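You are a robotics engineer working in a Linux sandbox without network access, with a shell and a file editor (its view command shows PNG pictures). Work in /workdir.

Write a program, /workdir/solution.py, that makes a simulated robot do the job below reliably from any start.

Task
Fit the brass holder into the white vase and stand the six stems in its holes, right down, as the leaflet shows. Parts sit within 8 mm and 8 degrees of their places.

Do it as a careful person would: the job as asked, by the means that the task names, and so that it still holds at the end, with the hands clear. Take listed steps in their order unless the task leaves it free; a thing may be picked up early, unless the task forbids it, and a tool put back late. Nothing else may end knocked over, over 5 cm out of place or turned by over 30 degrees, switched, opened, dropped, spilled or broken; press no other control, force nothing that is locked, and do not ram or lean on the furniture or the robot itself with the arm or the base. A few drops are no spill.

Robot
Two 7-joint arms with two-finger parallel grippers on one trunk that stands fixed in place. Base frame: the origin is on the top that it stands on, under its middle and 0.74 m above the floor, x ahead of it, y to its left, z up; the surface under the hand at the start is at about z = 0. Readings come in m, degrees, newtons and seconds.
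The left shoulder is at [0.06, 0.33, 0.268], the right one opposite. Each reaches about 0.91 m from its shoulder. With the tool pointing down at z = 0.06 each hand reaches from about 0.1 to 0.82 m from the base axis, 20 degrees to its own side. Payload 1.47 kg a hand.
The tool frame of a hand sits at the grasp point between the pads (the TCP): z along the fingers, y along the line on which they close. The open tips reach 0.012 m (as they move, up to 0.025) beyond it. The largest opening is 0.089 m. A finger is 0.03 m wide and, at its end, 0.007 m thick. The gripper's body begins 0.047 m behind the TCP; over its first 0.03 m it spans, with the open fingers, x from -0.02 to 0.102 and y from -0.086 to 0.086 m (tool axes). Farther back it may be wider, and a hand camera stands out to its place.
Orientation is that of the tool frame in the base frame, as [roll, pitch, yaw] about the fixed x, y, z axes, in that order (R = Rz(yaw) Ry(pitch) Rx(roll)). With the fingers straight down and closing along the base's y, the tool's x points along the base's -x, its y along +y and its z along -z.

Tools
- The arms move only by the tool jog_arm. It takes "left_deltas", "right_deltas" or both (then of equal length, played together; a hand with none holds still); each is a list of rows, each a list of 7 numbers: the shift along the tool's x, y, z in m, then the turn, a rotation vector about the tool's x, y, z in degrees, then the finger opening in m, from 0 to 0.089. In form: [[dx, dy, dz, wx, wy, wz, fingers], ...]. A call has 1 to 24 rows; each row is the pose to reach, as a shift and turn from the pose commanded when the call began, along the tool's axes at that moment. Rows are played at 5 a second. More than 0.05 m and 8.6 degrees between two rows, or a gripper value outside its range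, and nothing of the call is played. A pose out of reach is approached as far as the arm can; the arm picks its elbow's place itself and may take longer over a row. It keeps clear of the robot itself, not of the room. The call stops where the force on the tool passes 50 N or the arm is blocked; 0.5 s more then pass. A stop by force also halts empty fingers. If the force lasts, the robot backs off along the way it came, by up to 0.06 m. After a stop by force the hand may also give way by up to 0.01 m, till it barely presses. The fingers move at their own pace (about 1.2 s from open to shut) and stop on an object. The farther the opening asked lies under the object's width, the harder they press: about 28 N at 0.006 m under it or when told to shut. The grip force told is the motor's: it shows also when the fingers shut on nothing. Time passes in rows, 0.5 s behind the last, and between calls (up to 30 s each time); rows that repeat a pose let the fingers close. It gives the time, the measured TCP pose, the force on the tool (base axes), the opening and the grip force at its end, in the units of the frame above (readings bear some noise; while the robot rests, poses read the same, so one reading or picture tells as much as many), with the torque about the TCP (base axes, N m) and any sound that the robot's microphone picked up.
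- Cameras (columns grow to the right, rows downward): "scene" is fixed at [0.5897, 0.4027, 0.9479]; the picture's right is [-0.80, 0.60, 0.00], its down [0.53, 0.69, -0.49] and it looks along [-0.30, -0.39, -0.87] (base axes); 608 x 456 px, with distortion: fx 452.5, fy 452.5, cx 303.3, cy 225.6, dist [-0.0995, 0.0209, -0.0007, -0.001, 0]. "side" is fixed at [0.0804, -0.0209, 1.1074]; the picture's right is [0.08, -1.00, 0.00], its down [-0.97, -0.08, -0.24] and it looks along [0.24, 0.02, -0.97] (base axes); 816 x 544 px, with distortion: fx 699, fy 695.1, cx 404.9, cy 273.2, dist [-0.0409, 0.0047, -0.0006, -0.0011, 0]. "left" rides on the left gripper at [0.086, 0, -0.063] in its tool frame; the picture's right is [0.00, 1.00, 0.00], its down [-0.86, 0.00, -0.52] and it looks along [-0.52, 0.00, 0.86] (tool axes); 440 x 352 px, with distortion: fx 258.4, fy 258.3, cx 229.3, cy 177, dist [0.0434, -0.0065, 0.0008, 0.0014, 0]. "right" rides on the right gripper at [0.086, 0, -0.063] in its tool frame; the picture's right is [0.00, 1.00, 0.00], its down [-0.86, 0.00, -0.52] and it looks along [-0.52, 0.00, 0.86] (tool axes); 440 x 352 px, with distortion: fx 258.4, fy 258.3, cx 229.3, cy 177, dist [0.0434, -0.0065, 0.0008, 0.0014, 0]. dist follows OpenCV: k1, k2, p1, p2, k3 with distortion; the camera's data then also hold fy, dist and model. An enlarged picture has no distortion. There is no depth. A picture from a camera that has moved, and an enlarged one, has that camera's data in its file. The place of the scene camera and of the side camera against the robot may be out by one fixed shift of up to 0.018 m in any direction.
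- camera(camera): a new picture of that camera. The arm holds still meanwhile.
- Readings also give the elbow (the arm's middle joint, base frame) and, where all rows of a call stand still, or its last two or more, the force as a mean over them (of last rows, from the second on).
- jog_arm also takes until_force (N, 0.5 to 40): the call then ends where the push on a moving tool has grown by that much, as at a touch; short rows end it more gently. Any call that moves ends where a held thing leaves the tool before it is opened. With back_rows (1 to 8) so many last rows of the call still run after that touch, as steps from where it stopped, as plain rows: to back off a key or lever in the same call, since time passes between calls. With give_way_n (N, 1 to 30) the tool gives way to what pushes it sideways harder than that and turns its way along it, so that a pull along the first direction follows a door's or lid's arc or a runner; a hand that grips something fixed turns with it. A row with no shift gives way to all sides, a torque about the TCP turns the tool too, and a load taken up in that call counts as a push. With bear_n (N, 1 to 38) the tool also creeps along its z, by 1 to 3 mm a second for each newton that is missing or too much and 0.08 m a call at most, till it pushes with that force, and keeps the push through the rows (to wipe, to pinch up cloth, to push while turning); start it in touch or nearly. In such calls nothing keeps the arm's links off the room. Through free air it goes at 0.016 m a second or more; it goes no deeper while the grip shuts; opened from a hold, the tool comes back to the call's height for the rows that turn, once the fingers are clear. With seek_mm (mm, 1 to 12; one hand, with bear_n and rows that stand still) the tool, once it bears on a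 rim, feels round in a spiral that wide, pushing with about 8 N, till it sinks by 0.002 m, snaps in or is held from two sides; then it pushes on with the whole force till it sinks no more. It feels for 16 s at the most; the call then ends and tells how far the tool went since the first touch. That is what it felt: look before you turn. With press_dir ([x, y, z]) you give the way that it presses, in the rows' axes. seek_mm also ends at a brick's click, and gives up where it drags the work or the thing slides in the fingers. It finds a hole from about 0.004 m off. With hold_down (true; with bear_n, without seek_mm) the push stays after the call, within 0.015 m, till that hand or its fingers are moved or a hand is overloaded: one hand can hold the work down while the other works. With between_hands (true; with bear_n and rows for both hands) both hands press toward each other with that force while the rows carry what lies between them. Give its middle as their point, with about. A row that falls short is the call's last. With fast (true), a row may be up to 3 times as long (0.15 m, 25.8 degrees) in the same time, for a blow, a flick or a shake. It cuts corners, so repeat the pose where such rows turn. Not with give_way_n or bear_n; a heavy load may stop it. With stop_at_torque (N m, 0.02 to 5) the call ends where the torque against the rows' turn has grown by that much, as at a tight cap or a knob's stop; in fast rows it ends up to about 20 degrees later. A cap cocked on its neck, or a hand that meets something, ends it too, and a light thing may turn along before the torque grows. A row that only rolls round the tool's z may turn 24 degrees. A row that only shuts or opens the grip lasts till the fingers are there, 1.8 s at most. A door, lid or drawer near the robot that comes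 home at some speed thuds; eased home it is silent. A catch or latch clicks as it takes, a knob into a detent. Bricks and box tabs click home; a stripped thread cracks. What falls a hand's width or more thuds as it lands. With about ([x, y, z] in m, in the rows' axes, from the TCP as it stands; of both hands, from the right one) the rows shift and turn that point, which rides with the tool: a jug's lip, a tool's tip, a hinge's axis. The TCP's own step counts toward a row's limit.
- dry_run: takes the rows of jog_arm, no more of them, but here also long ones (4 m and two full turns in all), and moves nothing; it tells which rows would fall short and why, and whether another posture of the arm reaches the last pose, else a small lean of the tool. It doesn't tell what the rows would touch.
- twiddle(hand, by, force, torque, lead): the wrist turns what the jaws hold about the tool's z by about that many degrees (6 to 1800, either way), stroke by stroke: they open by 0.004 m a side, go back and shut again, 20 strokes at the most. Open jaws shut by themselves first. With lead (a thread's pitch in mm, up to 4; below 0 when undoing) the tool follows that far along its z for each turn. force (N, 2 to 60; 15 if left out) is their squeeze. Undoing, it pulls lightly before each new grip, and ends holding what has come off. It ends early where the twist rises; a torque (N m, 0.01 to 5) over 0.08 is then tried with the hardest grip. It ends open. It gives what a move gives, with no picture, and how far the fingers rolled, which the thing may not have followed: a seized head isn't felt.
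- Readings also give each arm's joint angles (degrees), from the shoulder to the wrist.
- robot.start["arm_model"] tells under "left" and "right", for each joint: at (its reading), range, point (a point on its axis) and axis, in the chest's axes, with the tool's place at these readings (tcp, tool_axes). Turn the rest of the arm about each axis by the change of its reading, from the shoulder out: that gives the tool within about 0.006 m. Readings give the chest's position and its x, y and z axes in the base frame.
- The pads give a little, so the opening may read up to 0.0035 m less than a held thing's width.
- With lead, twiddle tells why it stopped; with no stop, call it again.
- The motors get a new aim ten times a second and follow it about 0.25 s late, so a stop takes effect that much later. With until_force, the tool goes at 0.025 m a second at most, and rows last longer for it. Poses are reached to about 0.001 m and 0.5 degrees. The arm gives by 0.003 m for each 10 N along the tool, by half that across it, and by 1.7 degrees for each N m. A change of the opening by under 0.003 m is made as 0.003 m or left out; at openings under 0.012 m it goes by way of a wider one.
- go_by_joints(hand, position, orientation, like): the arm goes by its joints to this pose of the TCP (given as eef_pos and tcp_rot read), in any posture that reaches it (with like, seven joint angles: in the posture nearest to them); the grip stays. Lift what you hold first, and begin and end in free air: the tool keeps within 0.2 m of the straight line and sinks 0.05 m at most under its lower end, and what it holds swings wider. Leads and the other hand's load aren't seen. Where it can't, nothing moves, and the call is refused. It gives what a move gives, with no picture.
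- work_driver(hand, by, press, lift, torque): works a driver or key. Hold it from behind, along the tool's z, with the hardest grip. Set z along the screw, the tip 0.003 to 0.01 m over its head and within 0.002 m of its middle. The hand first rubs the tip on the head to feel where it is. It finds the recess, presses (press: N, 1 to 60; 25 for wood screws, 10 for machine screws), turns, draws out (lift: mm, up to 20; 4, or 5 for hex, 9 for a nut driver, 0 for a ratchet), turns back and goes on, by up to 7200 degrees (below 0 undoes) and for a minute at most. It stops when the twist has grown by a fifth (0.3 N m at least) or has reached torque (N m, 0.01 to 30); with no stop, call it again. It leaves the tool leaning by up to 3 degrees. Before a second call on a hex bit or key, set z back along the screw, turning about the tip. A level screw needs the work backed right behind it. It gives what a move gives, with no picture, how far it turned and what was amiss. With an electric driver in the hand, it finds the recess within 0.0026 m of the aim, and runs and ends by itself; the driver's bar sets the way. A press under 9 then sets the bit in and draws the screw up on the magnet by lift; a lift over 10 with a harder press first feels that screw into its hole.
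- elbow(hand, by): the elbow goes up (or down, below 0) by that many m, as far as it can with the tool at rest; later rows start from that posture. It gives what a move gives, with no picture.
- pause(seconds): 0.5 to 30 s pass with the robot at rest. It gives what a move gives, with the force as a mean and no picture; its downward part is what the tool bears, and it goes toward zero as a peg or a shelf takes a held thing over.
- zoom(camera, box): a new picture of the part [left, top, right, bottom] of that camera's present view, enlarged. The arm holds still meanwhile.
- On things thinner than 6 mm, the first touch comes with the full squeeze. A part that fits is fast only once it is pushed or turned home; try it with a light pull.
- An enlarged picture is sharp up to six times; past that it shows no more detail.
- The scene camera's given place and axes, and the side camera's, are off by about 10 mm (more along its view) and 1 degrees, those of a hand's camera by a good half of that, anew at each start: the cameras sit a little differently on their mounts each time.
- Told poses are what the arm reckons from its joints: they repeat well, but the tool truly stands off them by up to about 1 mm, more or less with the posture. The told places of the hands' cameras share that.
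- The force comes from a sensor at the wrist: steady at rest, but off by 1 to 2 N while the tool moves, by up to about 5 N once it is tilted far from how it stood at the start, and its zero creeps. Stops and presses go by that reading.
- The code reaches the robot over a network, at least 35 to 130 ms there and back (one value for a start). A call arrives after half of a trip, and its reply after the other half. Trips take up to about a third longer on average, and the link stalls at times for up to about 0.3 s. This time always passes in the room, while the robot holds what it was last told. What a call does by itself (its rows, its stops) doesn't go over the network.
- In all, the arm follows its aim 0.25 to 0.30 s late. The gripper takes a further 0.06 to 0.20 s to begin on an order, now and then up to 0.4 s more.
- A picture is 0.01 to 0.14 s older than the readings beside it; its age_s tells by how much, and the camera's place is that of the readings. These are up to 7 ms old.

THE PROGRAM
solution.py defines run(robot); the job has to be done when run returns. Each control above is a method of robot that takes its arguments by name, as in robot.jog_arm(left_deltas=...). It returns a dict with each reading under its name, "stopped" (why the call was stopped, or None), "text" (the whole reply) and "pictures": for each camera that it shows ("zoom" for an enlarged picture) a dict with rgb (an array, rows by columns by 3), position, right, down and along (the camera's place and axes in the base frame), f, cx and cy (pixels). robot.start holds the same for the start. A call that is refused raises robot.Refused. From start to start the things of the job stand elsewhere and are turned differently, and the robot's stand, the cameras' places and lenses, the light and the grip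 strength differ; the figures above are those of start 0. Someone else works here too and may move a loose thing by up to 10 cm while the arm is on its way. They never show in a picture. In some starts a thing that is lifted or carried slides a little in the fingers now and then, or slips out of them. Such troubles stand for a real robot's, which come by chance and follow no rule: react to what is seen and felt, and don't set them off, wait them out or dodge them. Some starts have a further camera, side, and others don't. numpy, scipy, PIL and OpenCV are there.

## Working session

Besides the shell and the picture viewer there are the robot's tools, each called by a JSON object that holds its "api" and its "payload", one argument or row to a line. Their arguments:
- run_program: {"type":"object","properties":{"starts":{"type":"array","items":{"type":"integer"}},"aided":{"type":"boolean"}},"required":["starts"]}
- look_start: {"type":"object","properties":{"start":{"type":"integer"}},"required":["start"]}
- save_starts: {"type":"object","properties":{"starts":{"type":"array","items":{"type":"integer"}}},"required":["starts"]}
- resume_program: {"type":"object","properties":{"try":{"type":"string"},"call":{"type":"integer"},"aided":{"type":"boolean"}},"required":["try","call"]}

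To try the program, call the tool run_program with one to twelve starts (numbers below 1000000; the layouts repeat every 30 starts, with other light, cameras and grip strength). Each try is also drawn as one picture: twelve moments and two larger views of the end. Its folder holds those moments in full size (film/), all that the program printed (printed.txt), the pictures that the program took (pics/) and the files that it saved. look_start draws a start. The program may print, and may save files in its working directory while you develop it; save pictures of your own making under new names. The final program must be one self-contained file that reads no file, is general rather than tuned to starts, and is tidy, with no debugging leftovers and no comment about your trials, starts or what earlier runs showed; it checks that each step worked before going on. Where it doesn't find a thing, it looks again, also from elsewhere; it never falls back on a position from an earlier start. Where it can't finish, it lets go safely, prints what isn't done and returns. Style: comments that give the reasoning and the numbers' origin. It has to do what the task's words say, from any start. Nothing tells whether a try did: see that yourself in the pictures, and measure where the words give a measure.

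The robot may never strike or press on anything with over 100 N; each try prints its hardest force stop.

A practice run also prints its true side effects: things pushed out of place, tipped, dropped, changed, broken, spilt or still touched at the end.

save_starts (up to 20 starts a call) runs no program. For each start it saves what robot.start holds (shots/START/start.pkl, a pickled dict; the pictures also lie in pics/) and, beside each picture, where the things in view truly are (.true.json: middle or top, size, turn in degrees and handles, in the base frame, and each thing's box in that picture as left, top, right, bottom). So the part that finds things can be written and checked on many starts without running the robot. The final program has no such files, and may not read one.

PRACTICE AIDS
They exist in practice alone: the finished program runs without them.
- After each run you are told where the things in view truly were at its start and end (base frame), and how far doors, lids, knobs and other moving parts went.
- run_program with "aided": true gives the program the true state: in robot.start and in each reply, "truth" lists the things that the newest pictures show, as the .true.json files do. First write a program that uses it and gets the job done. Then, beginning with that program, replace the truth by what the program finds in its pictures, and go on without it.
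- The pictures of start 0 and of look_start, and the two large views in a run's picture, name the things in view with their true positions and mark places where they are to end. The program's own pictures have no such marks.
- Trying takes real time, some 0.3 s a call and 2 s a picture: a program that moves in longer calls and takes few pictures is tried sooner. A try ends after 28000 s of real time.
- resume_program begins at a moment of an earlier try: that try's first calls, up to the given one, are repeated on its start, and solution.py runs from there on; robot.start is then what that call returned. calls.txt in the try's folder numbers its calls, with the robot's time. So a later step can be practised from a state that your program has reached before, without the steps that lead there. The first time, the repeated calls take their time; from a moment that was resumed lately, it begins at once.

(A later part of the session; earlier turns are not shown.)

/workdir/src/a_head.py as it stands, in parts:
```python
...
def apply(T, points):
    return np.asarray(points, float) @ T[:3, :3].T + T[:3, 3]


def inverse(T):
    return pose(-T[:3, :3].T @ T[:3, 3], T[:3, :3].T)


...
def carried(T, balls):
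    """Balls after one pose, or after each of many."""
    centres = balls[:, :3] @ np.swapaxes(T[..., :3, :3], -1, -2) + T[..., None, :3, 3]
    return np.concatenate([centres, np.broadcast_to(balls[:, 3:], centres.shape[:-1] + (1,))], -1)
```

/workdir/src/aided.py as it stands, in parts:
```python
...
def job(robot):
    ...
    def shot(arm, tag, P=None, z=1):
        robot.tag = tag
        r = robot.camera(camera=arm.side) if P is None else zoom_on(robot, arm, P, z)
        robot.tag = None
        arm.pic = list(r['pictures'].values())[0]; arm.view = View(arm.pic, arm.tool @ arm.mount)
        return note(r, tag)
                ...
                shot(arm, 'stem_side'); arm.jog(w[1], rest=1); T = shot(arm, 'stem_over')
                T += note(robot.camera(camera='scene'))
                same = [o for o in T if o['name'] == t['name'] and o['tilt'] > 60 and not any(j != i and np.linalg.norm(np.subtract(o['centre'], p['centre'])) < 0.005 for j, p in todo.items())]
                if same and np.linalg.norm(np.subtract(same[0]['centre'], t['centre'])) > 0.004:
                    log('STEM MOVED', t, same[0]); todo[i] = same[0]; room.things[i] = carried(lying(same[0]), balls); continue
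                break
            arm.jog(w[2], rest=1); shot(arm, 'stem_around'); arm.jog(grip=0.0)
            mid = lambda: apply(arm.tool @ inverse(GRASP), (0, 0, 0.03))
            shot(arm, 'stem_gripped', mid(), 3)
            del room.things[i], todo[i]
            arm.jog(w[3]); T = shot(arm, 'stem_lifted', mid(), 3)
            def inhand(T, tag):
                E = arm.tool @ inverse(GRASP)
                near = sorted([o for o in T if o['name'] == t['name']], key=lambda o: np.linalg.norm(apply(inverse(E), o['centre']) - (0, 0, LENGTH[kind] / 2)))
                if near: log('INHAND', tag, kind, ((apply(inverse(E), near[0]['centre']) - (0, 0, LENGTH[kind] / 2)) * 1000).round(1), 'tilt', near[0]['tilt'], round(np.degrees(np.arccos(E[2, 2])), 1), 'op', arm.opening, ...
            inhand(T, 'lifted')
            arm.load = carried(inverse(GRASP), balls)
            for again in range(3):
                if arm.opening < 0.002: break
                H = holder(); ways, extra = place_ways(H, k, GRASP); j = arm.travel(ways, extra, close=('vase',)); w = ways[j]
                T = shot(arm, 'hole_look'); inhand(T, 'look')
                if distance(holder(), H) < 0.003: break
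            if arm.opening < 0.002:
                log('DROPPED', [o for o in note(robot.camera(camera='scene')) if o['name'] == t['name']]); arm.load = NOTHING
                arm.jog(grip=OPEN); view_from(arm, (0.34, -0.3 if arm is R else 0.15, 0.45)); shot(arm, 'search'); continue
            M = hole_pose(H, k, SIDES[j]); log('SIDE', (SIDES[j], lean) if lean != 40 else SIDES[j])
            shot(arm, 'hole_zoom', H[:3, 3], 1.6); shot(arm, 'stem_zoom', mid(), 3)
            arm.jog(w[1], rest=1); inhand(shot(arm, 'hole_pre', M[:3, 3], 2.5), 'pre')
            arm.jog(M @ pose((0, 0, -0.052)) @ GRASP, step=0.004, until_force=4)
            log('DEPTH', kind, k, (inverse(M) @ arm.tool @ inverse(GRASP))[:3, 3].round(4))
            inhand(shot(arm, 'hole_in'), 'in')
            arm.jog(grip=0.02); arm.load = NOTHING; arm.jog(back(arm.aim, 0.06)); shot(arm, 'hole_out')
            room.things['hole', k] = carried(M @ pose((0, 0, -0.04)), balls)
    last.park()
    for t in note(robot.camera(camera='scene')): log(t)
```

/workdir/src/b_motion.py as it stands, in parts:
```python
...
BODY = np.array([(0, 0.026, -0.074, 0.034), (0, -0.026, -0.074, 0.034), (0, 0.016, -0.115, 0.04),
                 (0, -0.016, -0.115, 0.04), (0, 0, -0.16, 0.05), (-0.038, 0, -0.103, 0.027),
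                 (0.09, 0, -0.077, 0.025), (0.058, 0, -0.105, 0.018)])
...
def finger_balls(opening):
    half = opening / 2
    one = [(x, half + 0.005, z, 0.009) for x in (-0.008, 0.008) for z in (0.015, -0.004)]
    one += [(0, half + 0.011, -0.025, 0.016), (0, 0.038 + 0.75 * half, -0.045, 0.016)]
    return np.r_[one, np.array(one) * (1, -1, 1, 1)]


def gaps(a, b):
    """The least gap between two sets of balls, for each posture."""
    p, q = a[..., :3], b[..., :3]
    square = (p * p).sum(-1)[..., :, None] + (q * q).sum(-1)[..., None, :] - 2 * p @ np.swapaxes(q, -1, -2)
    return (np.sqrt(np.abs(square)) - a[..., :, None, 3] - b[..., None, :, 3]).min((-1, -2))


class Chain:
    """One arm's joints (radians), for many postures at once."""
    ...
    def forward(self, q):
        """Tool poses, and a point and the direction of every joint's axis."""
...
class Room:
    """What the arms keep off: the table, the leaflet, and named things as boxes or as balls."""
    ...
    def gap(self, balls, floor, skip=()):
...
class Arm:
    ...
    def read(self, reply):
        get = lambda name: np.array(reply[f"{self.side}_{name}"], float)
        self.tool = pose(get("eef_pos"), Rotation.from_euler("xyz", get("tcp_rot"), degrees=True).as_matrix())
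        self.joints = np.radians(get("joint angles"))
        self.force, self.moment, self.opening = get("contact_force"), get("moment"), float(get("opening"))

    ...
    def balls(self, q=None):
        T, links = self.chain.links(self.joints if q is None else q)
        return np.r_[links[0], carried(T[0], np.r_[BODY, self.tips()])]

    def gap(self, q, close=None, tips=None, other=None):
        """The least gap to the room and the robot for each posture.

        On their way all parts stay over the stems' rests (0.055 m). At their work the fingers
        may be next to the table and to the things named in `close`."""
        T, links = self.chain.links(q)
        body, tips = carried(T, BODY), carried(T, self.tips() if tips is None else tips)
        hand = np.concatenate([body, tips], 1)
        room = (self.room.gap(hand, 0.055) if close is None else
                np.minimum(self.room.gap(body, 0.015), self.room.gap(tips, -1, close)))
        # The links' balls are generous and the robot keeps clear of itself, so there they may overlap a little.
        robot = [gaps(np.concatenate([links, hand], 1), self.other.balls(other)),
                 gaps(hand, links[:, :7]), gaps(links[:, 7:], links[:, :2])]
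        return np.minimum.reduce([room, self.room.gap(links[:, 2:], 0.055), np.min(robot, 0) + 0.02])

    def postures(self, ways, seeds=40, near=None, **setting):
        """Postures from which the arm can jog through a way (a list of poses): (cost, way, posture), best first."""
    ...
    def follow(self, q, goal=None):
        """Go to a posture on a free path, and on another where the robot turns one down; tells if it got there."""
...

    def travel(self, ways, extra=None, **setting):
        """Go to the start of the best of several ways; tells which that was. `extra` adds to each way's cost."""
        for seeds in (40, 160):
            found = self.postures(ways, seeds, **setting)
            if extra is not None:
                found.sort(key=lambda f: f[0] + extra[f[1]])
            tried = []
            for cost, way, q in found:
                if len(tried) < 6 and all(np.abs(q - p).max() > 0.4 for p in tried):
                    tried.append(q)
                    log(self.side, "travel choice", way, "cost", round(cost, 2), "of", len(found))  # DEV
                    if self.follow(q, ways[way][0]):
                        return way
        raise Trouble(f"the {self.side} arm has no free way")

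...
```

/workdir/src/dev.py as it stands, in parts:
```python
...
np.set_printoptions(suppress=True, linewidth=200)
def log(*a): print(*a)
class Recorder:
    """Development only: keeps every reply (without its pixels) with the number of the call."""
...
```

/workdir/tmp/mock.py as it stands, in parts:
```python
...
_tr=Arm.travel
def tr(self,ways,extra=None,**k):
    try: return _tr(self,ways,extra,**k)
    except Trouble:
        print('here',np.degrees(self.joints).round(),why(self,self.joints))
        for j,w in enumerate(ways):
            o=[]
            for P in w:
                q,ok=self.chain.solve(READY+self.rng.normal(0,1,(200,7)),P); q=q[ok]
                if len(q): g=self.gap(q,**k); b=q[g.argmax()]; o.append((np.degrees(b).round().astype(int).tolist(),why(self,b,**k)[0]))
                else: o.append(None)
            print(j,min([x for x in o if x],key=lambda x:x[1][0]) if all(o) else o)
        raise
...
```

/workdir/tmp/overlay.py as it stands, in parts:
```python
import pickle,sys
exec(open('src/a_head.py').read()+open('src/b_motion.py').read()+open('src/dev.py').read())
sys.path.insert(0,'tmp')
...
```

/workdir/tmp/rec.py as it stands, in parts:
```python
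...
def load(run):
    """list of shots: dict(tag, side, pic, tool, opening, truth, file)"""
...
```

```bash
cd /workdir; export OMP_NUM_THREADS=1 OPENBLAS_NUM_THREADS=1; for r in runs/010_*; do grep -E "^VFIT" $r/printed.txt; done; grep -A12 "^VFIT" runs/010_start62/printed.txt | cut -c1-200; grep -n -m1 -B12 REFUSED runs/010_start65/printed.txt | cut -c1-200;  cat > tmp/t3.py <<'E'
import pickle
exec(''.join(open(f'src/{n}.py').read() for n in ['a_head','b_motion','dev']))
c=pickle.load(open('runs/010_start65/record.pkl','rb'))
st=c[0]['reply']; ch=Chain(st,'right')
for q in ([81,26,-4,95,-18,112,19],[81,26,-5,95,-18,112,16],[30,48,68,91,-40,130,48],[-73,-18,144,98,-6,107,17]):
    T=ch.forward(np.radians(q))[0][0]; print(T[:3,3].round(3),T[:3,2].round(2),T[:3,0].round(2))
E
python tmp/t3.py; grep -n "travel choice\|SIDE" runs/010_start65/printed.txt | tail -32 | cut -c1-100
```

```text
VFIT 1.0 [ 0.4 -1.4 84.2]
VFIT 1.0 [ 0.1  0.8 84.2]
VFIT 0.9866071428571429 [-0.6 -0.  84.6]
VFIT 0.9955357142857143 [ 0.4  0.1 84.5]
VFIT 1.0 [-0.4 -0.7 84.6]
VFIT 0.9107142857142857 [ 0.1 -0.4 85. ]
VFIT 1.0 [ 0.4 -1.4 84.2]
right jog t 35.4 [ 0.4253 -0.1729  0.1706] err [0.3 0.2 0.1] f [ 0.1 -0.2 -1.3] m [0.03 0.01 0.  ] op 0.052 None
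right jog t 36.4 [ 0.425  -0.1719  0.1477] err [0.  1.2 0.2] f [-0.1 -0.3 -1.2] m [ 0.04 -0.02  0.  ] op 0.052 None
CHANGED holder_pre {'name': 'brass stem holder', 'centre': [0.425, -0.172, 0.115], 'size': [0.166, 0.052, 0.046], 'yaw': 172.0, 'tilt': 0, 'foot_top_z': [0.091, 0.138]}
holder pre {'name': 'brass stem holder', 'centre': [0.425, -0.172, 0.115], 'size': [0.166, 0.052, 0.046], 'yaw': 172.0, 'tilt': 0, 'foot_top_z': [0.091, 0.138]} {'name': 'white vase', 'centre': [0.425
HELD pre 0.96 [ 0.4 -0.3 -0.6] [ 1.3 -0.2  0.1] 0.052
right jog t 38.1 [ 0.4257 -0.1726  0.1394] err [ 0.7  0.5 34.9] f [-1.3 -1.   0.6] m [-0.01 -0.02  0.02] op 0.052 stopped in row 5 (right hand): the force on the tool changed by as much as was asked; 
SEAT [ 0.74217925  0.50578052 28.93625324]
JAMMED
right jog t 38.9 [ 0.4253 -0.1727  0.1408] err [-0.4 -0.1 -0.6] f [-0.2 -0.1 -1.4] m [ 0.01 -0.02  0.  ] op 0.052 None
right jog t 42.8 [ 0.4248 -0.1729  0.1089] err [ -0.9  -0.3 -32.5] f [-0.5 -0.6 -0.1] m [-0.08 -0.03 -0.05] op 0.052 stopped in row 5 (right hand): it sank and bears again, or is held from two sides; 
right jog t 44.0 [ 0.4248 -0.1729  0.1088] err [ 0.   0.  -0.1] f [ 0.1 -0.1  0.1] m [0.01 0.02 0.  ] op 0.0751 None
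right jog t 46.2 [ 0.4242 -0.174   0.2079] err [-0.6 -1.1 -1. ] f [ 0.  -0.1 -0.2] m [0.02 0.01 0.  ] op 0.0751 None
146-right travel choice 1 cost 4.74 of 75
147-right swing t 159.5 [ 62.  -9.   5.  83.  -9. 101. -45.] dq [-2. -0.  2.  0.  0. -0. -0.] None
148-right swing t 161.6 [ 78. -25. -41. 109. -18.  96. -97.] dq [-3.  1.  2.  0.  1. -1. -1.] None
149-right swing t 163.4 [  97.  -41.  -88.  135.  -27.   92. -148.] dq [ 0. -1.  0.  0. -0.  0.  0.] None
150-right jog t 164.7 [ 0.3058 -0.3663  0.1248] err [ 0.1  0.  -0.4] f [ 0.2 -0.1  0.1] m [ 0.03 -0.02 -0.01] op 0.03 None
151-right jog t 166.3 [ 0.3061 -0.3662  0.045 ] err [ 0.4  0.1 -0.2] f [0.2 0.  0.1] m [ 0.02 -0.02  0.01] op 0.03 None
152-right jog t 167.9 [ 0.306  -0.3665  0.0449] err [ 0.3 -0.2 -0.3] f [-0.1 -1.7  0.6] m [0.01 0.   0.05] op 0.0044 None
153-right jog t 169.5 [ 0.3053 -0.366   0.1354] err [-0.4  0.3  0.2] f [ 0.4 -0.3  0.2] m [ 0.05 -0.02 -0.02] op 0.0044 None
154-INHAND lifted short [0.8 0.4 0.4] tilt 90 90.0 op 0.0044 
155-right travel choice 1 cost 4.51 of 27
156-right swing t 172.4 [  72.  -20.  -46.  111.  -19.   85. -107.] dq [-1. -0.  0.  0.  0. -0.  0.] None
157-right swing t 174.2 [ 55.   1.  -6.  89.  -8.  74. -61.] dq [ 4.  0. -4. -0.  0.  0. -0.] None
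158:right REFUSED [ 59.   1. -10.  89.  -8.  74. -61.] [ 81.  26.  -4.  95. -18. 112.  19.] it found no way there; nothing moved
[0.219 0.008 0.203] [ 0.13 -0.82 -0.55] [ 0.57  0.52 -0.64]
[0.225 0.005 0.203] [ 0.12 -0.82 -0.55] [ 0.54  0.52 -0.66]
[0.217 0.008 0.204] [ 0.15 -0.83 -0.54] [ 0.58  0.52 -0.63]
[0.203 0.015 0.245] [ 0.03 -0.68 -0.73] [ 0.63  0.59 -0.51]
5:left travel choice 1 cost 1.29 of 89
8:right travel choice 0 cost 1.54 of 115
10:right travel choice 2 cost 1.8 of 82
12:right travel choice 4 cost 1.76 of 46
16:right travel choice 2 cost 1.7 of 58
30:right travel choice 0 cost 1.08 of 83
52:right travel choice 0 cost 5.33 of 80
60:right travel choice 2 cost 1.96 of 173
64:SIDE 105
76:left travel choice 0 cost 5.49 of 11
84:left travel choice 13 cost 3.91 of 62
88:SIDE -15
98:left travel choice 0 cost 3.46 of 91
107:left travel choice 4 cost 4.91 of 8
111:SIDE 75
122:right travel choice 0 cost 4.24 of 33
131:right travel choice 1 cost 3.51 of 66
136:SIDE -90
146:right travel choice 1 cost 4.74 of 75
155:right travel choice 1 cost 4.51 of 27
174:right travel choice 1 cost 4.95 of 27
192:right travel choice 1 cost 5.78 of 27
211:right travel choice 1 cost 3.06 of 160
228:right travel choice 1 cost 3.26 of 160
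243:right travel choice 1 cost 3.64 of 160
260:right travel choice 1 cost 3.71 of 160
280:right travel choice 1 cost 4.9 of 160
296:right travel choice 3 cost 7.76 of 160
303:SIDE -105
315:left travel choice 2 cost 3.59 of 66
323:left travel choice 0 cost 4.92 of 4
328:SIDE 90
```

View /workdir/runs/010_start65/film.png

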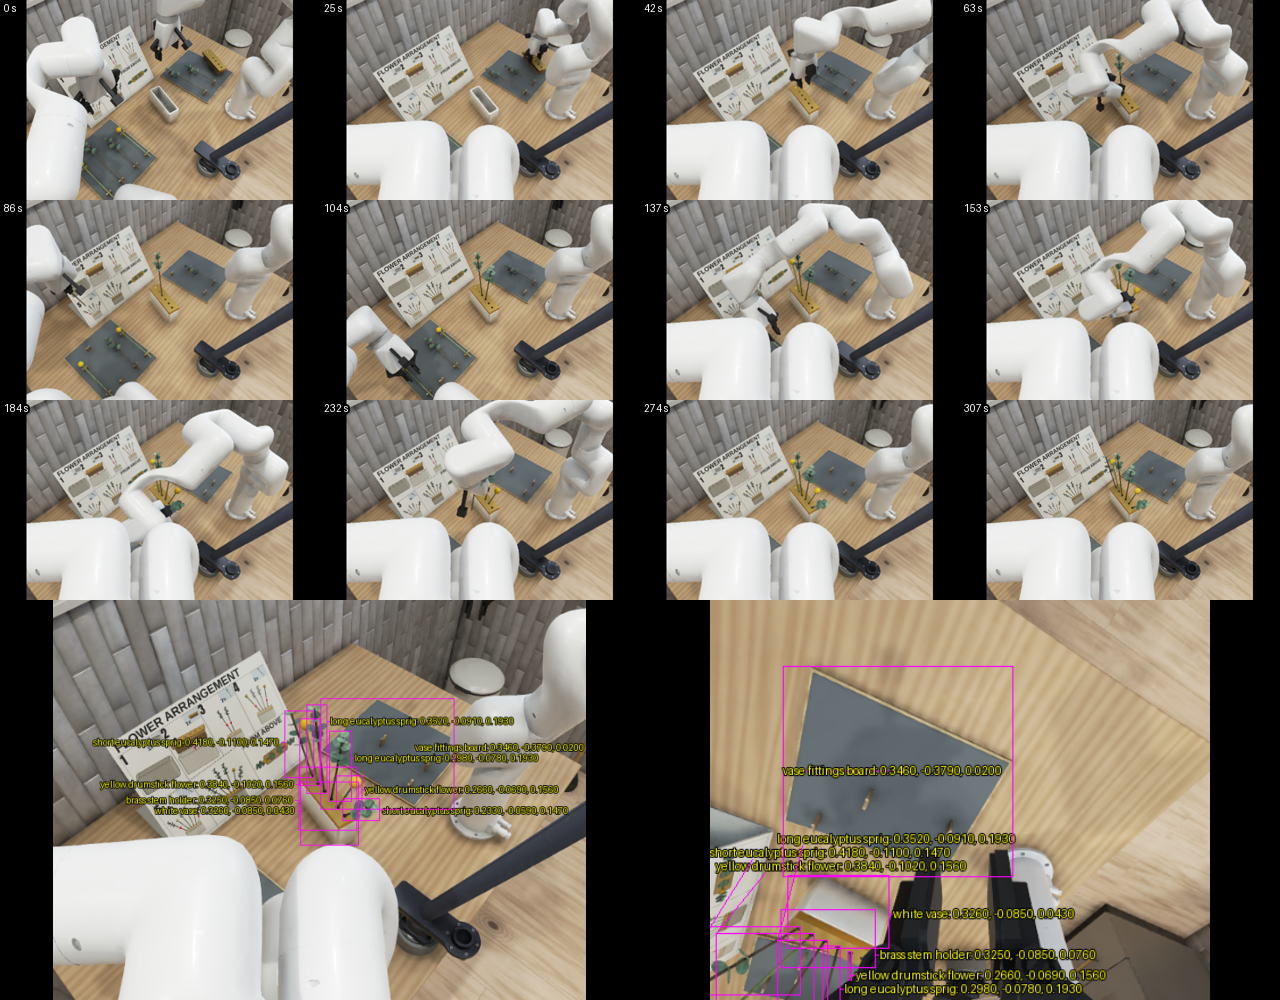

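```bash
cd /workdir; export OMP_NUM_THREADS=1 OPENBLAS_NUM_THREADS=1; cat > tmp/t3.py <<'E'
import pickle,re,glob
exec(''.join(open(f'src/{n}.py').read() for n in ['a_head','b_motion','dev']))
class Rb: pass
def parts(arm,q):
    T,links=arm.chain.links(q); own=np.r_[links[0],carried(T[0],np.r_[BODY,finger_balls(0.0)])]
    o=arm.other.balls()
    d=np.linalg.norm(own[:,None,:3]-o[None,:,:3],axis=2)-own[:,None,3]-o[None,:,3]
    i,j=np.unravel_index(d.argmin(),d.shape)
    return round(d.min(),3),int(i),int(j),round(float(gaps(own[3:],arm.room.things['stand'])),3)
c=pickle.load(open('runs/010_start65/record.pkl','rb'))
r=Rb(); r.start=c[0]['reply']; room=Room(); L=Arm(r,'left',room); R=Arm(r,'right',room); L.other=R; R.other=L
L.read([x for x in c if x['name']=='go_by_joints' and 170<x['reply']['t']<180][0]['reply']); print(np.degrees(L.joints))
seen=set()
for l in open('runs/010_start65/printed.txt'):
    if 'REFUSED' in l:
        a,b=[tuple(float(x) for x in s.split()) for s in re.findall(r'\[(.*?)\]',l)]
        for n,q in (('ok',a),('REF',b)):
            if (n,q) not in seen and len(seen)<40: seen.add((n,q)); print(n,[int(x) for x in q],parts(R,np.radians(q)))
low=[]
for f in glob.glob('runs/0[01]*/record.pkl'):
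    c=pickle.load(open(f,'rb')); r.start=c[0]['reply']; L=Arm(r,'left',room); R=Arm(r,'right',room); L.other=R; R.other=L
    m=[]
    for x in c:
        if x['name']=='go_by_joints':
            L.read(x['reply']); R.read(x['reply']); a=L if x['kw']['hand']=='left' else R; m.append(parts(a,a.joints))
    if m: print(f,min(m))
E
python tmp/t3.py
```

```text
[-44.1 -25.1  -0.7 120.1  -0.2  84.9  68.3]
ok [59, 1, -10, 89, -8, 74, -61] (np.float64(0.242), 8, 2, 0.21)
REF [81, 26, -4, 95, -18, 112, 19] (np.float64(-0.002), 8, 1, 0.08)
ok [66, 14, -3, 92, -14, 93, -20] (np.float64(0.121), 8, 2, 0.155)
ok [72, 20, -2, 93, -16, 103, 0] (np.float64(0.071), 8, 1, 0.122)
ok [77, 26, -1, 96, -16, 111, 12] (np.float64(0.012), 8, 1, 0.091)
ok [78, 26, -1, 96, -17, 112, 16] (np.float64(0.004), 8, 1, 0.086)
REF [80, 26, -2, 95, -18, 112, 18] (np.float64(-0.007), 8, 1, 0.08)
ok [75, 23, -1, 98, -17, 110, 8] (np.float64(0.033), 8, 1, 0.104)
ok [77, 25, -1, 96, -18, 111, 14] (np.float64(0.013), 8, 1, 0.093)
ok [78, 26, -1, 96, -19, 112, 17] (np.float64(0.004), 8, 1, 0.086)
ok [75, 23, 0, 96, -18, 111, 9] (np.float64(0.025), 8, 1, 0.102)
REF [63, 28, 19, 94, -24, 115, 26] (np.float64(-0.002), 8, 1, 0.106)
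ok [68, 26, 10, 95, -21, 114, 18] (np.float64(0.014), 8, 1, 0.11)
ok [65, 26, 15, 95, -22, 114, 22] (np.float64(0.007), 8, 1, 0.114)
ok [60, 25, 19, 96, -22, 114, 15] (np.float64(0.023), 8, 1, 0.129)
ok [62, 26, 18, 95, -23, 114, 20] (np.float64(0.013), 8, 1, 0.122)
ok [63, 27, 18, 95, -23, 115, 23] (np.float64(0.004), 8, 1, 0.113)
ok [61, 25, 19, 97, -26, 113, 15] (np.float64(0.015), 8, 1, 0.124)
ok [62, 26, 18, 95, -24, 114, 20] (np.float64(0.013), 8, 1, 0.122)
REF [62, 27, 19, 95, -24, 115, 23] (np.float64(0.006), 8, 1, 0.115)
ok [45, 22, 17, 86, -26, 94, -19] (np.float64(0.169), 8, 2, 0.197)
REF [40, 37, 50, 93, -32, 122, 37] (np.float64(-0.0), 9, 0, 0.103)
ok [42, 29, 33, 90, -29, 108, 9] (np.float64(0.094), 8, 1, 0.188)
ok [42, 32, 40, 91, -30, 114, 23] (np.float64(0.05), 8, 1, 0.153)
ok [28, 9, 40, 81, -11, 92, -47] (np.float64(0.142), 17, 1, 0.2)
ok [35, 22, 44, 87, -21, 107, -5] (np.float64(0.075), 8, 2, 0.182)
ok [39, 29, 45, 90, -26, 114, 15] (np.float64(0.05), 8, 1, 0.16)
ok [36, 22, 35, 86, -21, 109, -20] (np.float64(0.126), 8, 2, 0.202)
ok [38, 30, 43, 89, -27, 116, 9] (np.float64(0.072), 8, 1, 0.176)
ok [40, 33, 44, 91, -29, 119, 23] (np.float64(0.044), 8, 1, 0.145)
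REF [45, 33, 42, 93, -30, 120, 34] (np.float64(0.007), 9, 0, 0.112)
ok [42, 33, 43, 92, -29, 119, 29] (np.float64(0.029), 9, 0, 0.133)
ok [44, 33, 43, 92, -30, 120, 32] (np.float64(0.013), 8, 1, 0.121)
ok [42, 29, 42, 93, -28, 119, 23] (np.float64(0.034), 8, 1, 0.148)
ok [45, 31, 41, 94, -29, 119, 28] (np.float64(0.013), 8, 1, 0.122)
ok [46, 32, 40, 93, -29, 119, 30] (np.float64(0.012), 9, 0, 0.117)
ok [45, 30, 40, 94, -28, 119, 22] (np.float64(0.019), 8, 1, 0.13)
ok [47, 31, 39, 94, -28, 119, 27] (np.float64(0.008), 8, 1, 0.115)
REF [46, 32, 41, 93, -29, 119, 31] (np.float64(0.006), 8, 1, 0.115)
REF [63, 28, 18, 94, -23, 115, 26] (np.float64(0.004), 8, 1, 0.11)
runs/009_start32/record.pkl (np.float64(0.199), 12, 24, 0.275)
runs/010_start64/record.pkl (np.float64(0.165), 30, 24, 0.281)
runs/010_start65/record.pkl (np.float64(-0.002), 8, 1, 0.056)
runs/009_start37/record.pkl (np.float64(0.086), 17, 2, 0.114)
runs/009_start41/record.pkl (np.float64(0.016), 9, 0, 0.104)
runs/010_start62/record.pkl (np.float64(0.084), 8, 2, 0.153)
runs/010_start68/record.pkl (np.float64(0.082), 17, 0, 0.127)
runs/010_start69/record.pkl (np.float64(0.055), 9, 1, 0.122)
runs/010_start66/record.pkl (np.float64(0.129), 30, 24, 0.282)
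```

```bash
cd /workdir; export OMP_NUM_THREADS=1 OPENBLAS_NUM_THREADS=1; python - <<'E'
s=open('src/b_motion.py').read()
s=s.replace("""        # The links' balls are generous and the robot keeps clear of itself, so there they may overlap a little.
        robot = [gaps(np.concatenate([links, hand], 1), self.other.balls(other)),
                 gaps(hand, links[:, :7]), gaps(links[:, 7:], links[:, :2])]
        return np.minimum.reduce([room, self.room.gap(links[:, 2:], 0.055), np.min(robot, 0) + 0.02])
""","""        # The robot wants a margin between its arms; the generous balls of one arm may overlap a little.
        return np.minimum.reduce([room, self.room.gap(links[:, 2:], 0.055),
                                  gaps(np.concatenate([links, hand], 1), self.other.balls(other)) - 0.01,
                                  gaps(hand, links[:, :7]) + 0.02, gaps(links[:, 7:], links[:, :2]) + 0.02])
""")
s=s.replace("""        for seeds in (40, 160):
            found = self.postures(ways, seeds, **setting)
            if extra is not None:
                found.sort(key=lambda f: f[0] + extra[f[1]])
            tried = []
            for cost, way, q in found:
                if len(tried) < 6 and all(np.abs(q - p).max() > 0.4 for p in tried):
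                    tried.append(q)
                    log(self.side, "travel choice", way, "cost", round(cost, 2), "of", len(found))  # DEV
                    if self.follow(q, ways[way][0]):
                        return way
""","""        extra = np.zeros(len(ways)) + extra
        for seeds in (40, 160):
            found = self.postures(ways, seeds, **setting)
            for _ in range(4):
                if not found:
                    break
                cost, way, q = min(found, key=lambda f: f[0] + extra[f[1]])
                log(self.side, "travel choice", way, "cost", round(cost, 2), "of", len(found))  # DEV
                if self.follow(q, ways[way][0]):
                    return way
                extra[way] += 3
                found = [f for f in found if np.abs(f[2] - q).max() > 0.4]
""").replace("def travel(self, ways, extra=None, **setting)","def travel(self, ways, extra=0, **setting)")
open('src/b_motion.py','w').write(s)
s=open('src/dev.py').read()
s=s.replace("def log(*a): print(*a)","def log(*a):\n    with open('log.txt', 'a') as f: print(*a, file=f)")
open('src/dev.py','w').write(s)
s=open('src/aided.py').read()
s=s.replace("shot(arm, 'stem_gripped', mid(), 3)","shot(arm, 'stem_gripped', mid(), 3); near = lambda: apply(arm.tool @ inverse(GRASP), (0, 0, 0.058)); shot(arm, 'six_gripped', near(), 6)")
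s=s.replace("T = shot(arm, 'stem_lifted', mid(), 3)","T = shot(arm, 'stem_lifted', mid(), 3); shot(arm, 'six_lifted', near(), 6)")
s=s.replace("shot(arm, 'stem_zoom', mid(), 3)","shot(arm, 'stem_zoom', mid(), 3); shot(arm, 'six_look', near(), 6)")
s=s.replace("M[:3, 3], 2.5), 'pre')","M[:3, 3], 2.5), 'pre'); shot(arm, 'six_pre', near(), 6)")
open('src/aided.py','w').write(s)
E
sed -i 's/extra=None,\*\*k/extra=0,**k/' tmp/mock.py
cat src/a_head.py src/b_motion.py src/c_vision.py src/dev.py src/aided.py > solution.py; python -c "import solution"
```

```text
(no output)
```

{"api": "run_program", "payload": {
  "starts": [70,71,72,73,74,75,76,77,78,79,80,81],
  "aided": true
}}

```text
start 70: the program ran to its end; ended at 219 s after 228 calls; force stops 0; side effects: none; picture: runs/011_start70/film.png
truly, at the start (base frame, m): white vase middle [0.354, -0.25, 0.043], turned 166.0 degrees; brass stem holder middle [0.401, -0.572, 0.032], turned -41.0 degrees; yellow drumstick flower middle [0.246, 0.232, 0.036], turned -71.0 degrees; long eucalyptus sprig middle [0.298, 0.181, 0.036], turned -71.0 degrees; short eucalyptus sprig middle [0.293, 0.095, 0.036], turned -71.0 degrees; yellow drumstick flower middle [0.315, 0.033, 0.036], turned -71.0 degrees; long eucalyptus sprig middle [0.365, -0.38, 0.036], turned -103.0 degrees; short eucalyptus sprig middle [0.315, -0.456, 0.036], turned -103.0 degrees; vase parts board middle [0.31, 0.148, 0.02], turned -71.0 degrees; vase leaflet middle [0.64, -0.253, 0.133], turned -91.0 degrees
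truly, at the end (base frame, m): white vase middle [0.354, -0.25, 0.043], turned 166.0 degrees; brass stem holder middle [0.355, -0.25, 0.076], turned -14.0 degrees; yellow drumstick flower middle [0.414, -0.264, 0.156], turned 150.0 degrees; long eucalyptus sprig middle [0.381, -0.259, 0.193], turned 160.0 degrees; short eucalyptus sprig middle [0.448, -0.273, 0.147], turned 163.0 degrees; yellow drumstick flower middle [0.296, -0.235, 0.156], turned 169.0 degrees; long eucalyptus sprig middle [0.328, -0.243, 0.193], turned 164.0 degrees; short eucalyptus sprig middle [0.261, -0.227, 0.147], turned -174.0 degrees; vase fittings board middle [0.344, -0.478, 0.02], turned -103.0 degrees

start 71: the program ran to its end; ended at 228 s after 236 calls; force stops 0; side effects: none; picture: runs/011_start71/film.png
truly, at the start (base frame, m): white vase middle [0.304, -0.024, 0.043], turned -165.0 degrees; brass stem holder middle [0.359, -0.524, 0.032], turned 74.0 degrees; yellow drumstick flower middle [0.294, 0.321, 0.036], turned -81.0 degrees; long eucalyptus sprig middle [0.336, 0.262, 0.036], turned -81.0 degrees; short eucalyptus sprig middle [0.317, 0.177, 0.036], turned -81.0 degrees; yellow drumstick flower middle [0.327, 0.113, 0.036], turned -81.0 degrees; long eucalyptus sprig middle [0.328, -0.286, 0.036], turned -87.0 degrees; short eucalyptus sprig middle [0.301, -0.373, 0.036], turned -87.0 degrees; vase parts board middle [0.342, 0.227, 0.02], turned -81.0 degrees; vase leaflet middle [0.64, -0.051, 0.133], turned -92.0 degrees; vase fittings board middle [0.335, -0.386, 0.02], turned -87.0 degrees
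truly, at the end (base frame, m): white vase middle [0.304, -0.023, 0.043], turned -165.0 degrees; brass stem holder middle [0.304, -0.024, 0.076], turned 15.0 degrees; yellow drumstick flower middle [0.363, -0.008, 0.156], turned -162.0 degrees; long eucalyptus sprig middle [0.331, -0.017, 0.193], turned 175.0 degrees; short eucalyptus sprig middle [0.211, -0.049, 0.147], turned 177.0 degrees; yellow drumstick flower middle [0.245, -0.039, 0.156], turned 18.0 degrees; long eucalyptus sprig middle [0.276, -0.027, 0.193], turned 177.0 degrees; short eucalyptus sprig middle [0.397, 0.001, 0.147], turned 13.0 degrees; vase fittings board middle [0.335, -0.386, 0.02], turned -87.0 degrees

start 72: the program ran to its end; ended at 202 s after 222 calls; force stops 0; side effects: none; picture: runs/011_start72/film.png
truly, at the start (base frame, m): white vase middle [0.432, -0.052, 0.043], turned 154.0 degrees; brass stem holder middle [0.316, -0.478, 0.032], turned -74.0 degrees; yellow drumstick flower middle [0.297, 0.317, 0.036], turned -88.0 degrees; long eucalyptus sprig middle [0.331, 0.253, 0.036], turned -88.0 degrees; short eucalyptus sprig middle [0.302, 0.172, 0.036], turned -88.0 degrees; yellow drumstick flower middle [0.305, 0.107, 0.036], turned -88.0 degrees; long eucalyptus sprig middle [0.355, -0.272, 0.036], turned -108.0 degrees; short eucalyptus sprig middle [0.298, -0.343, 0.036], turned -108.0 degrees; vase parts board middle [0.333, 0.218, 0.02], turned -88.0 degrees; vase leaflet middle [0.645, -0.091, 0.133], turned -89.0 degrees; vase fittings board middle [0.325, -0.367, 0.02], turned -108.0 degrees
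truly, at the end (base frame, m): white vase middle [0.432, -0.052, 0.043], turned 154.0 degrees; brass stem holder middle [0.432, -0.052, 0.076], turned -26.0 degrees; yellow drumstick flower middle [0.486, -0.079, 0.156], turned 148.0 degrees; long eucalyptus sprig middle [0.405, -0.044, 0.193], turned 145.0 degrees; short eucalyptus sprig middle [0.345, -0.01, 0.147], turned 149.0 degrees; yellow drumstick flower middle [0.376, -0.027, 0.156], turned 144.0 degrees; long eucalyptus sprig middle [0.458, -0.062, 0.193], turned -11.0 degrees; short eucalyptus sprig middle [0.518, -0.095, 0.147], turned -20.0 degrees; vase fittings board middle [0.325, -0.367, 0.02], turned -108.0 degrees

start 73: the program ran to its end; ended at 204 s after 222 calls; force stops 0; side effects: none; picture: runs/011_start73/film.png
truly, at the start (base frame, m): white vase middle [0.37, -0.182, 0.043], turned 33.0 degrees; brass stem holder middle [0.309, -0.544, 0.032], turned -12.0 degrees; yellow drumstick flower middle [0.291, 0.252, 0.036], turned -81.0 degrees; long eucalyptus sprig middle [0.333, 0.192, 0.036], turned -81.0 degrees; short eucalyptus sprig middle [0.313, 0.108, 0.036], turned -81.0 degrees; yellow drumstick flower middle [0.323, 0.044, 0.036], turned -81.0 degrees; long eucalyptus sprig middle [0.364, -0.343, 0.036], turned -90.0 degrees; short eucalyptus sprig middle [0.332, -0.428, 0.036], turned -90.0 degrees; vase fittings board middle [0.365, -0.443, 0.02], turned -90.0 degrees; vase parts board middle [0.339, 0.158, 0.02], turned -81.0 degrees; vase leaflet middle [0.642, -0.147, 0.133], turned -88.0 degrees
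truly, at the end (base frame, m): white vase middle [0.37, -0.182, 0.043], turned 33.0 degrees; brass stem holder middle [0.369, -0.182, 0.076], turned 33.0 degrees; yellow drumstick flower middle [0.319, -0.215, 0.156], turned -152.0 degrees; long eucalyptus sprig middle [0.347, -0.199, 0.193], turned -158.0 degrees; short eucalyptus sprig middle [0.289, -0.234, 0.147], turned 43.0 degrees; yellow drumstick flower middle [0.421, -0.149, 0.156], turned -148.0 degrees; long eucalyptus sprig middle [0.393, -0.167, 0.193], turned -149.0 degrees; short eucalyptus sprig middle [0.45, -0.129, 0.147], turned -5.0 degrees; vase fittings board middle [0.365, -0.443, 0.02], turned -90.0 degrees

start 74: the program ran to its end; ended at 232 s after 236 calls; force stops 0; side effects: none; picture: runs/011_start74/film.png
truly, at the start (base frame, m): white vase middle [0.404, -0.081, 0.043], turned 166.0 degrees; brass stem holder middle [0.294, -0.503, 0.032], turned 175.0 degrees; yellow drumstick flower middle [0.322, 0.343, 0.036], turned -99.0 degrees; long eucalyptus sprig middle [0.344, 0.274, 0.036], turned -99.0 degrees; short eucalyptus sprig middle [0.299, 0.2, 0.036], turned -99.0 degrees; yellow drumstick flower middle [0.29, 0.136, 0.036], turned -99.0 degrees; long eucalyptus sprig middle [0.32, -0.313, 0.036], turned -97.0 degrees; short eucalyptus sprig middle [0.277, -0.393, 0.036], turned -97.0 degrees; vase parts board middle [0.339, 0.239, 0.02], turned -99.0 degrees; vase leaflet middle [0.65, -0.064, 0.133], turned -89.0 degrees; vase fittings board middle [0.308, -0.412, 0.02], turned -97.0 degrees
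truly, at the end (base frame, m): white vase middle [0.404, -0.081, 0.043], turned 166.0 degrees; brass stem holder middle [0.404, -0.081, 0.076], turned -14.0 degrees; yellow drumstick flower middle [0.464, -0.096, 0.156], turned 170.0 degrees; long eucalyptus sprig middle [0.378, -0.074, 0.193], turned -151.0 degrees; short eucalyptus sprig middle [0.497, -0.105, 0.147], turned 13.0 degrees; yellow drumstick flower middle [0.345, -0.066, 0.156], turned 147.0 degrees; long eucalyptus sprig middle [0.432, -0.086, 0.193], turned 33.0 degrees; short eucalyptus sprig middle [0.312, -0.057, 0.147], turned 163.0 degrees; vase fittings board middle [0.308, -0.412, 0.02], turned -97.0 degrees

start 75: the program ran to its end; ended at 232 s after 231 calls; force stops 0; side effects: none; picture: runs/011_start75/film.png
truly, at the start (base frame, m): white vase middle [0.371, -0.099, 0.043], turned -82.0 degrees; brass stem holder middle [0.315, -0.475, 0.032], turned -29.0 degrees; yellow drumstick flower middle [0.308, 0.338, 0.036], turned -86.0 degrees; long eucalyptus sprig middle [0.345, 0.276, 0.036], turned -86.0 degrees; short eucalyptus sprig middle [0.318, 0.193, 0.036], turned -86.0 degrees; yellow drumstick flower middle [0.323, 0.129, 0.036], turned -86.0 degrees; long eucalyptus sprig middle [0.343, -0.293, 0.036], turned -103.0 degrees; short eucalyptus sprig middle [0.292, -0.369, 0.036], turned -103.0 degrees; vase leaflet middle [0.614, -0.167, 0.133], turned -90.0 degrees; vase fittings board middle [0.321, -0.391, 0.02], turned -103.0 degrees; vase parts board middle [0.348, 0.241, 0.02], turned -86.0 degrees
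truly, at the end (base frame, m): white vase middle [0.371, -0.099, 0.043], turned -82.0 degrees; brass stem holder middle [0.371, -0.1, 0.076], turned 98.0 degrees; yellow drumstick flower middle [0.363, -0.039, 0.156], turned -83.0 degrees; long eucalyptus sprig middle [0.368, -0.072, 0.193], turned -99.0 degrees; short eucalyptus sprig middle [0.359, -0.005, 0.147], turned 100.0 degrees; yellow drumstick flower middle [0.38, -0.16, 0.156], turned 107.0 degrees; long eucalyptus sprig middle [0.379, -0.127, 0.193], turned 71.0 degrees; short eucalyptus sprig middle [0.385, -0.195, 0.147], turned 117.0 degrees; vase fittings board middle [0.321, -0.391, 0.02], turned -103.0 degrees

start 76: the program ran to its end; ended at 244 s after 239 calls; force stops 0; side effects: none; picture: runs/011_start76/film.png
truly, at the start (base frame, m): white vase middle [0.362, -0.097, 0.043], turned -2.0 degrees; brass stem holder middle [0.337, -0.576, 0.03], turned 46.0 degrees; yellow drumstick flower middle [0.306, 0.265, 0.036], turned -81.0 degrees; long eucalyptus sprig middle [0.348, 0.206, 0.036], turned -81.0 degrees; short eucalyptus sprig middle [0.328, 0.122, 0.036], turned -81.0 degrees; yellow drumstick flower middle [0.338, 0.058, 0.036], turned -81.0 degrees; long eucalyptus sprig middle [0.354, -0.323, 0.036], turned -84.0 degrees; short eucalyptus sprig middle [0.331, -0.411, 0.036], turned -84.0 degrees; vase parts board middle [0.354, 0.171, 0.02], turned -81.0 degrees; vase leaflet middle [0.644, -0.084, 0.133], turned -89.0 degrees; vase fittings board middle [0.365, -0.422, 0.02], turned -84.0 degrees
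truly, at the end (base frame, m): white vase middle [0.362, -0.098, 0.043], turned 1.0 degrees; brass stem holder middle [0.361, -0.098, 0.093], turned 1.0 degrees; yellow drumstick flower middle [0.285, -0.102, 0.159], turned -118.0 degrees; long eucalyptus sprig middle [0.382, -0.18, 0.084], turned 9.0 degrees; short eucalyptus sprig middle [0.492, 0.063, 0.016], turned -137.0 degrees; yellow drumstick flower middle [0.471, -0.13, 0.007], turned 134.0 degrees; long eucalyptus sprig middle [0.332, -0.063, 0.103], turned 45.0 degrees; short eucalyptus sprig middle [0.331, -0.411, 0.036], turned -84.0 degrees; vase fittings board middle [0.365, -0.422, 0.02], turned -84.0 degrees

start 77: the program ran to its end; ended at 238 s after 251 calls; force stops 0; side effects: none; picture: runs/011_start77/film.png
truly, at the start (base frame, m): white vase middle [0.348, -0.08, 0.043], turned -19.0 degrees; brass stem holder middle [0.337, -0.507, 0.032], turned 28.0 degrees; yellow drumstick flower middle [0.286, 0.27, 0.036], turned -73.0 degrees; long eucalyptus sprig middle [0.335, 0.218, 0.036], turned -73.0 degrees; short eucalyptus sprig middle [0.328, 0.132, 0.036], turned -73.0 degrees; yellow drumstick flower middle [0.347, 0.069, 0.036], turned -73.0 degrees; long eucalyptus sprig middle [0.364, -0.311, 0.036], turned -91.0 degrees; short eucalyptus sprig middle [0.331, -0.395, 0.036], turned -91.0 degrees; vase parts board middle [0.346, 0.184, 0.02], turned -73.0 degrees; vase leaflet middle [0.649, -0.093, 0.133], turned -90.0 degrees; vase fittings board middle [0.363, -0.411, 0.02], turned -91.0 degrees
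truly, at the end (base frame, m): white vase middle [0.348, -0.08, 0.043], turned -19.0 degrees; brass stem holder middle [0.348, -0.08, 0.076], turned -19.0 degrees; yellow drumstick flower middle [0.29, -0.06, 0.156], turned 148.0 degrees; long eucalyptus sprig middle [0.374, -0.089, 0.193], turned 145.0 degrees; short eucalyptus sprig middle [0.257, -0.049, 0.147], turned 149.0 degrees; yellow drumstick flower middle [0.405, -0.099, 0.156], turned 164.0 degrees; long eucalyptus sprig middle [0.321, -0.071, 0.193], turned 153.0 degrees; short eucalyptus sprig middle [0.438, -0.111, 0.147], turned -4.0 degrees; vase fittings board middle [0.363, -0.411, 0.02], turned -91.0 degrees

start 78: the program ran to its end; ended at 202 s after 227 calls; force stops 0; side effects: none; picture: runs/011_start78/film.png
truly, at the start (base frame, m): white vase middle [0.339, -0.128, 0.043], turned -115.0 degrees; brass stem holder middle [0.305, -0.54, 0.032], turned 116.0 degrees; yellow drumstick flower middle [0.246, 0.286, 0.036], turned -75.0 degrees; long eucalyptus sprig middle [0.294, 0.231, 0.036], turned -75.0 degrees; short eucalyptus sprig middle [0.282, 0.145, 0.036], turned -75.0 degrees; yellow drumstick flower middle [0.299, 0.082, 0.036], turned -75.0 degrees; long eucalyptus sprig middle [0.334, -0.313, 0.036], turned -80.0 degrees; short eucalyptus sprig middle [0.317, -0.403, 0.036], turned -80.0 degrees; vase parts board middle [0.303, 0.197, 0.02], turned -75.0 degrees; vase leaflet middle [0.643, -0.11, 0.133], turned -90.0 degrees; vase fittings board middle [0.352, -0.412, 0.02], turned -80.0 degrees
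truly, at the end (base frame, m): white vase middle [0.339, -0.128, 0.043], turned -115.0 degrees; brass stem holder middle [0.339, -0.128, 0.076], turned 65.0 degrees; yellow drumstick flower middle [0.363, -0.072, 0.156], turned 151.0 degrees; long eucalyptus sprig middle [0.329, -0.154, 0.193], turned -120.0 degrees; short eucalyptus sprig middle [0.379, -0.041, 0.147], turned -106.0 degrees; yellow drumstick flower middle [0.313, -0.184, 0.156], turned 81.0 degrees; long eucalyptus sprig middle [0.35, -0.103, 0.193], turned -119.0 degrees; short eucalyptus sprig middle [0.328, -0.236, 0.013], turned 106.0 degrees; vase fittings board middle [0.352, -0.412, 0.02], turned -80.0 degrees

start 79: the program ran to its end; ended at 83 s after 78 calls; force stops 0; side effects: none; picture: runs/011_start79/film.png
truly, at the start (base frame, m): white vase middle [0.318, -0.196, 0.043], turned 167.0 degrees; brass stem holder middle [0.356, -0.606, 0.031], turned 134.0 degrees; yellow drumstick flower middle [0.27, 0.221, 0.036], turned -82.0 degrees; long eucalyptus sprig middle [0.311, 0.161, 0.036], turned -82.0 degrees; short eucalyptus sprig middle [0.289, 0.077, 0.036], turned -82.0 degrees; yellow drumstick flower middle [0.299, 0.013, 0.036], turned -82.0 degrees; long eucalyptus sprig middle [0.363, -0.357, 0.036], turned -99.0 degrees; short eucalyptus sprig middle [0.317, -0.436, 0.036], turned -99.0 degrees; vase parts board middle [0.316, 0.126, 0.02], turned -82.0 degrees; vase fittings board middle [0.347, -0.456, 0.02], turned -99.0 degrees; vase leaflet middle [0.65, -0.16, 0.133], turned -89.0 degrees
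truly, at the end (base frame, m): white vase middle [0.316, -0.197, 0.043], turned 166.0 degrees; brass stem holder middle [0.316, -0.196, 0.093], turned 166.0 degrees; yellow drumstick flower middle [0.27, 0.221, 0.036], turned -82.0 degrees; long eucalyptus sprig middle [0.193, -0.205, 0.012], turned 54.0 degrees; short eucalyptus sprig middle [0.289, 0.077, 0.036], turned -82.0 degrees; yellow drumstick flower middle [0.299, 0.013, 0.036], turned -82.0 degrees; long eucalyptus sprig middle [0.363, -0.357, 0.036], turned -99.0 degrees; short eucalyptus sprig middle [0.317, -0.436, 0.036], turned -99.0 degrees; vase fittings board middle [0.347, -0.456, 0.02], turned -99.0 degrees; vase leaflet middle [0.65, -0.16, 0.133], turned -89.0 degrees
TROUBLE the right arm has no free way

start 80: the program ran to its end; ended at 210 s after 235 calls; force stops 0; side effects: none; picture: runs/011_start80/film.png
truly, at the start (base frame, m): white vase middle [0.394, -0.162, 0.043], turned -45.0 degrees; brass stem holder middle [0.397, -0.499, 0.032], turned 18.0 degrees; yellow drumstick flower middle [0.276, 0.262, 0.036], turned -73.0 degrees; long eucalyptus sprig middle [0.326, 0.209, 0.036], turned -73.0 degrees; short eucalyptus sprig middle [0.318, 0.123, 0.036], turned -73.0 degrees; yellow drumstick flower middle [0.337, 0.061, 0.036], turned -73.0 degrees; long eucalyptus sprig middle [0.325, -0.313, 0.036], turned -87.0 degrees; short eucalyptus sprig middle [0.296, -0.4, 0.036], turned -87.0 degrees; vase leaflet middle [0.64, -0.109, 0.133], turned -88.0 degrees; vase parts board middle [0.336, 0.176, 0.02], turned -73.0 degrees; vase fittings board middle [0.33, -0.413, 0.02], turned -87.0 degrees
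truly, at the end (base frame, m): white vase middle [0.394, -0.162, 0.043], turned -45.0 degrees; brass stem holder middle [0.395, -0.163, 0.076], turned -45.0 degrees; yellow drumstick flower middle [0.351, -0.12, 0.156], turned 119.0 degrees; long eucalyptus sprig middle [0.375, -0.143, 0.193], turned 137.0 degrees; short eucalyptus sprig middle [0.327, -0.095, 0.147], turned 135.0 degrees; yellow drumstick flower middle [0.438, -0.205, 0.156], turned 35.0 degrees; long eucalyptus sprig middle [0.415, -0.182, 0.193], turned -10.0 degrees; short eucalyptus sprig middle [0.462, -0.231, 0.147], turned -59.0 degrees; vase fittings board middle [0.33, -0.413, 0.02], turned -87.0 degrees

start 81: the program ran to its end; ended at 89 s after 77 calls; force stops 0; side effects: none; picture: runs/011_start81/film.png
truly, at the start (base frame, m): white vase middle [0.393, -0.151, 0.043], turned 44.0 degrees; brass stem holder middle [0.298, -0.491, 0.032], turned 166.0 degrees; yellow drumstick flower middle [0.294, 0.277, 0.036], turned -88.0 degrees; long eucalyptus sprig middle [0.328, 0.214, 0.036], turned -88.0 degrees; short eucalyptus sprig middle [0.299, 0.132, 0.036], turned -88.0 degrees; yellow drumstick flower middle [0.302, 0.068, 0.036], turned -88.0 degrees; long eucalyptus sprig middle [0.342, -0.305, 0.036], turned -83.0 degrees; short eucalyptus sprig middle [0.32, -0.393, 0.036], turned -83.0 degrees; vase parts board middle [0.33, 0.179, 0.02], turned -88.0 degrees; vase leaflet middle [0.642, -0.026, 0.133], turned -89.0 degrees; vase fittings board middle [0.355, -0.404, 0.02], turned -83.0 degrees
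truly, at the end (base frame, m): white vase middle [0.392, -0.151, 0.043], turned 42.0 degrees; brass stem holder middle [0.394, -0.15, 0.093], turned -138.0 degrees; yellow drumstick flower middle [0.294, 0.277, 0.036], turned -88.0 degrees; long eucalyptus sprig middle [0.29, -0.122, 0.072], turned 77.0 degrees; short eucalyptus sprig middle [0.299, 0.133, 0.036], turned -88.0 degrees; yellow drumstick flower middle [0.302, 0.068, 0.036], turned -88.0 degrees; long eucalyptus sprig middle [0.342, -0.305, 0.036], turned -83.0 degrees; short eucalyptus sprig middle [0.32, -0.393, 0.036], turned -83.0 degrees; vase fittings board middle [0.355, -0.404, 0.02], turned -83.0 degrees; vase leaflet middle [0.642, -0.026, 0.133], turned -89.0 degrees
TROUBLE the right arm has no free way
```

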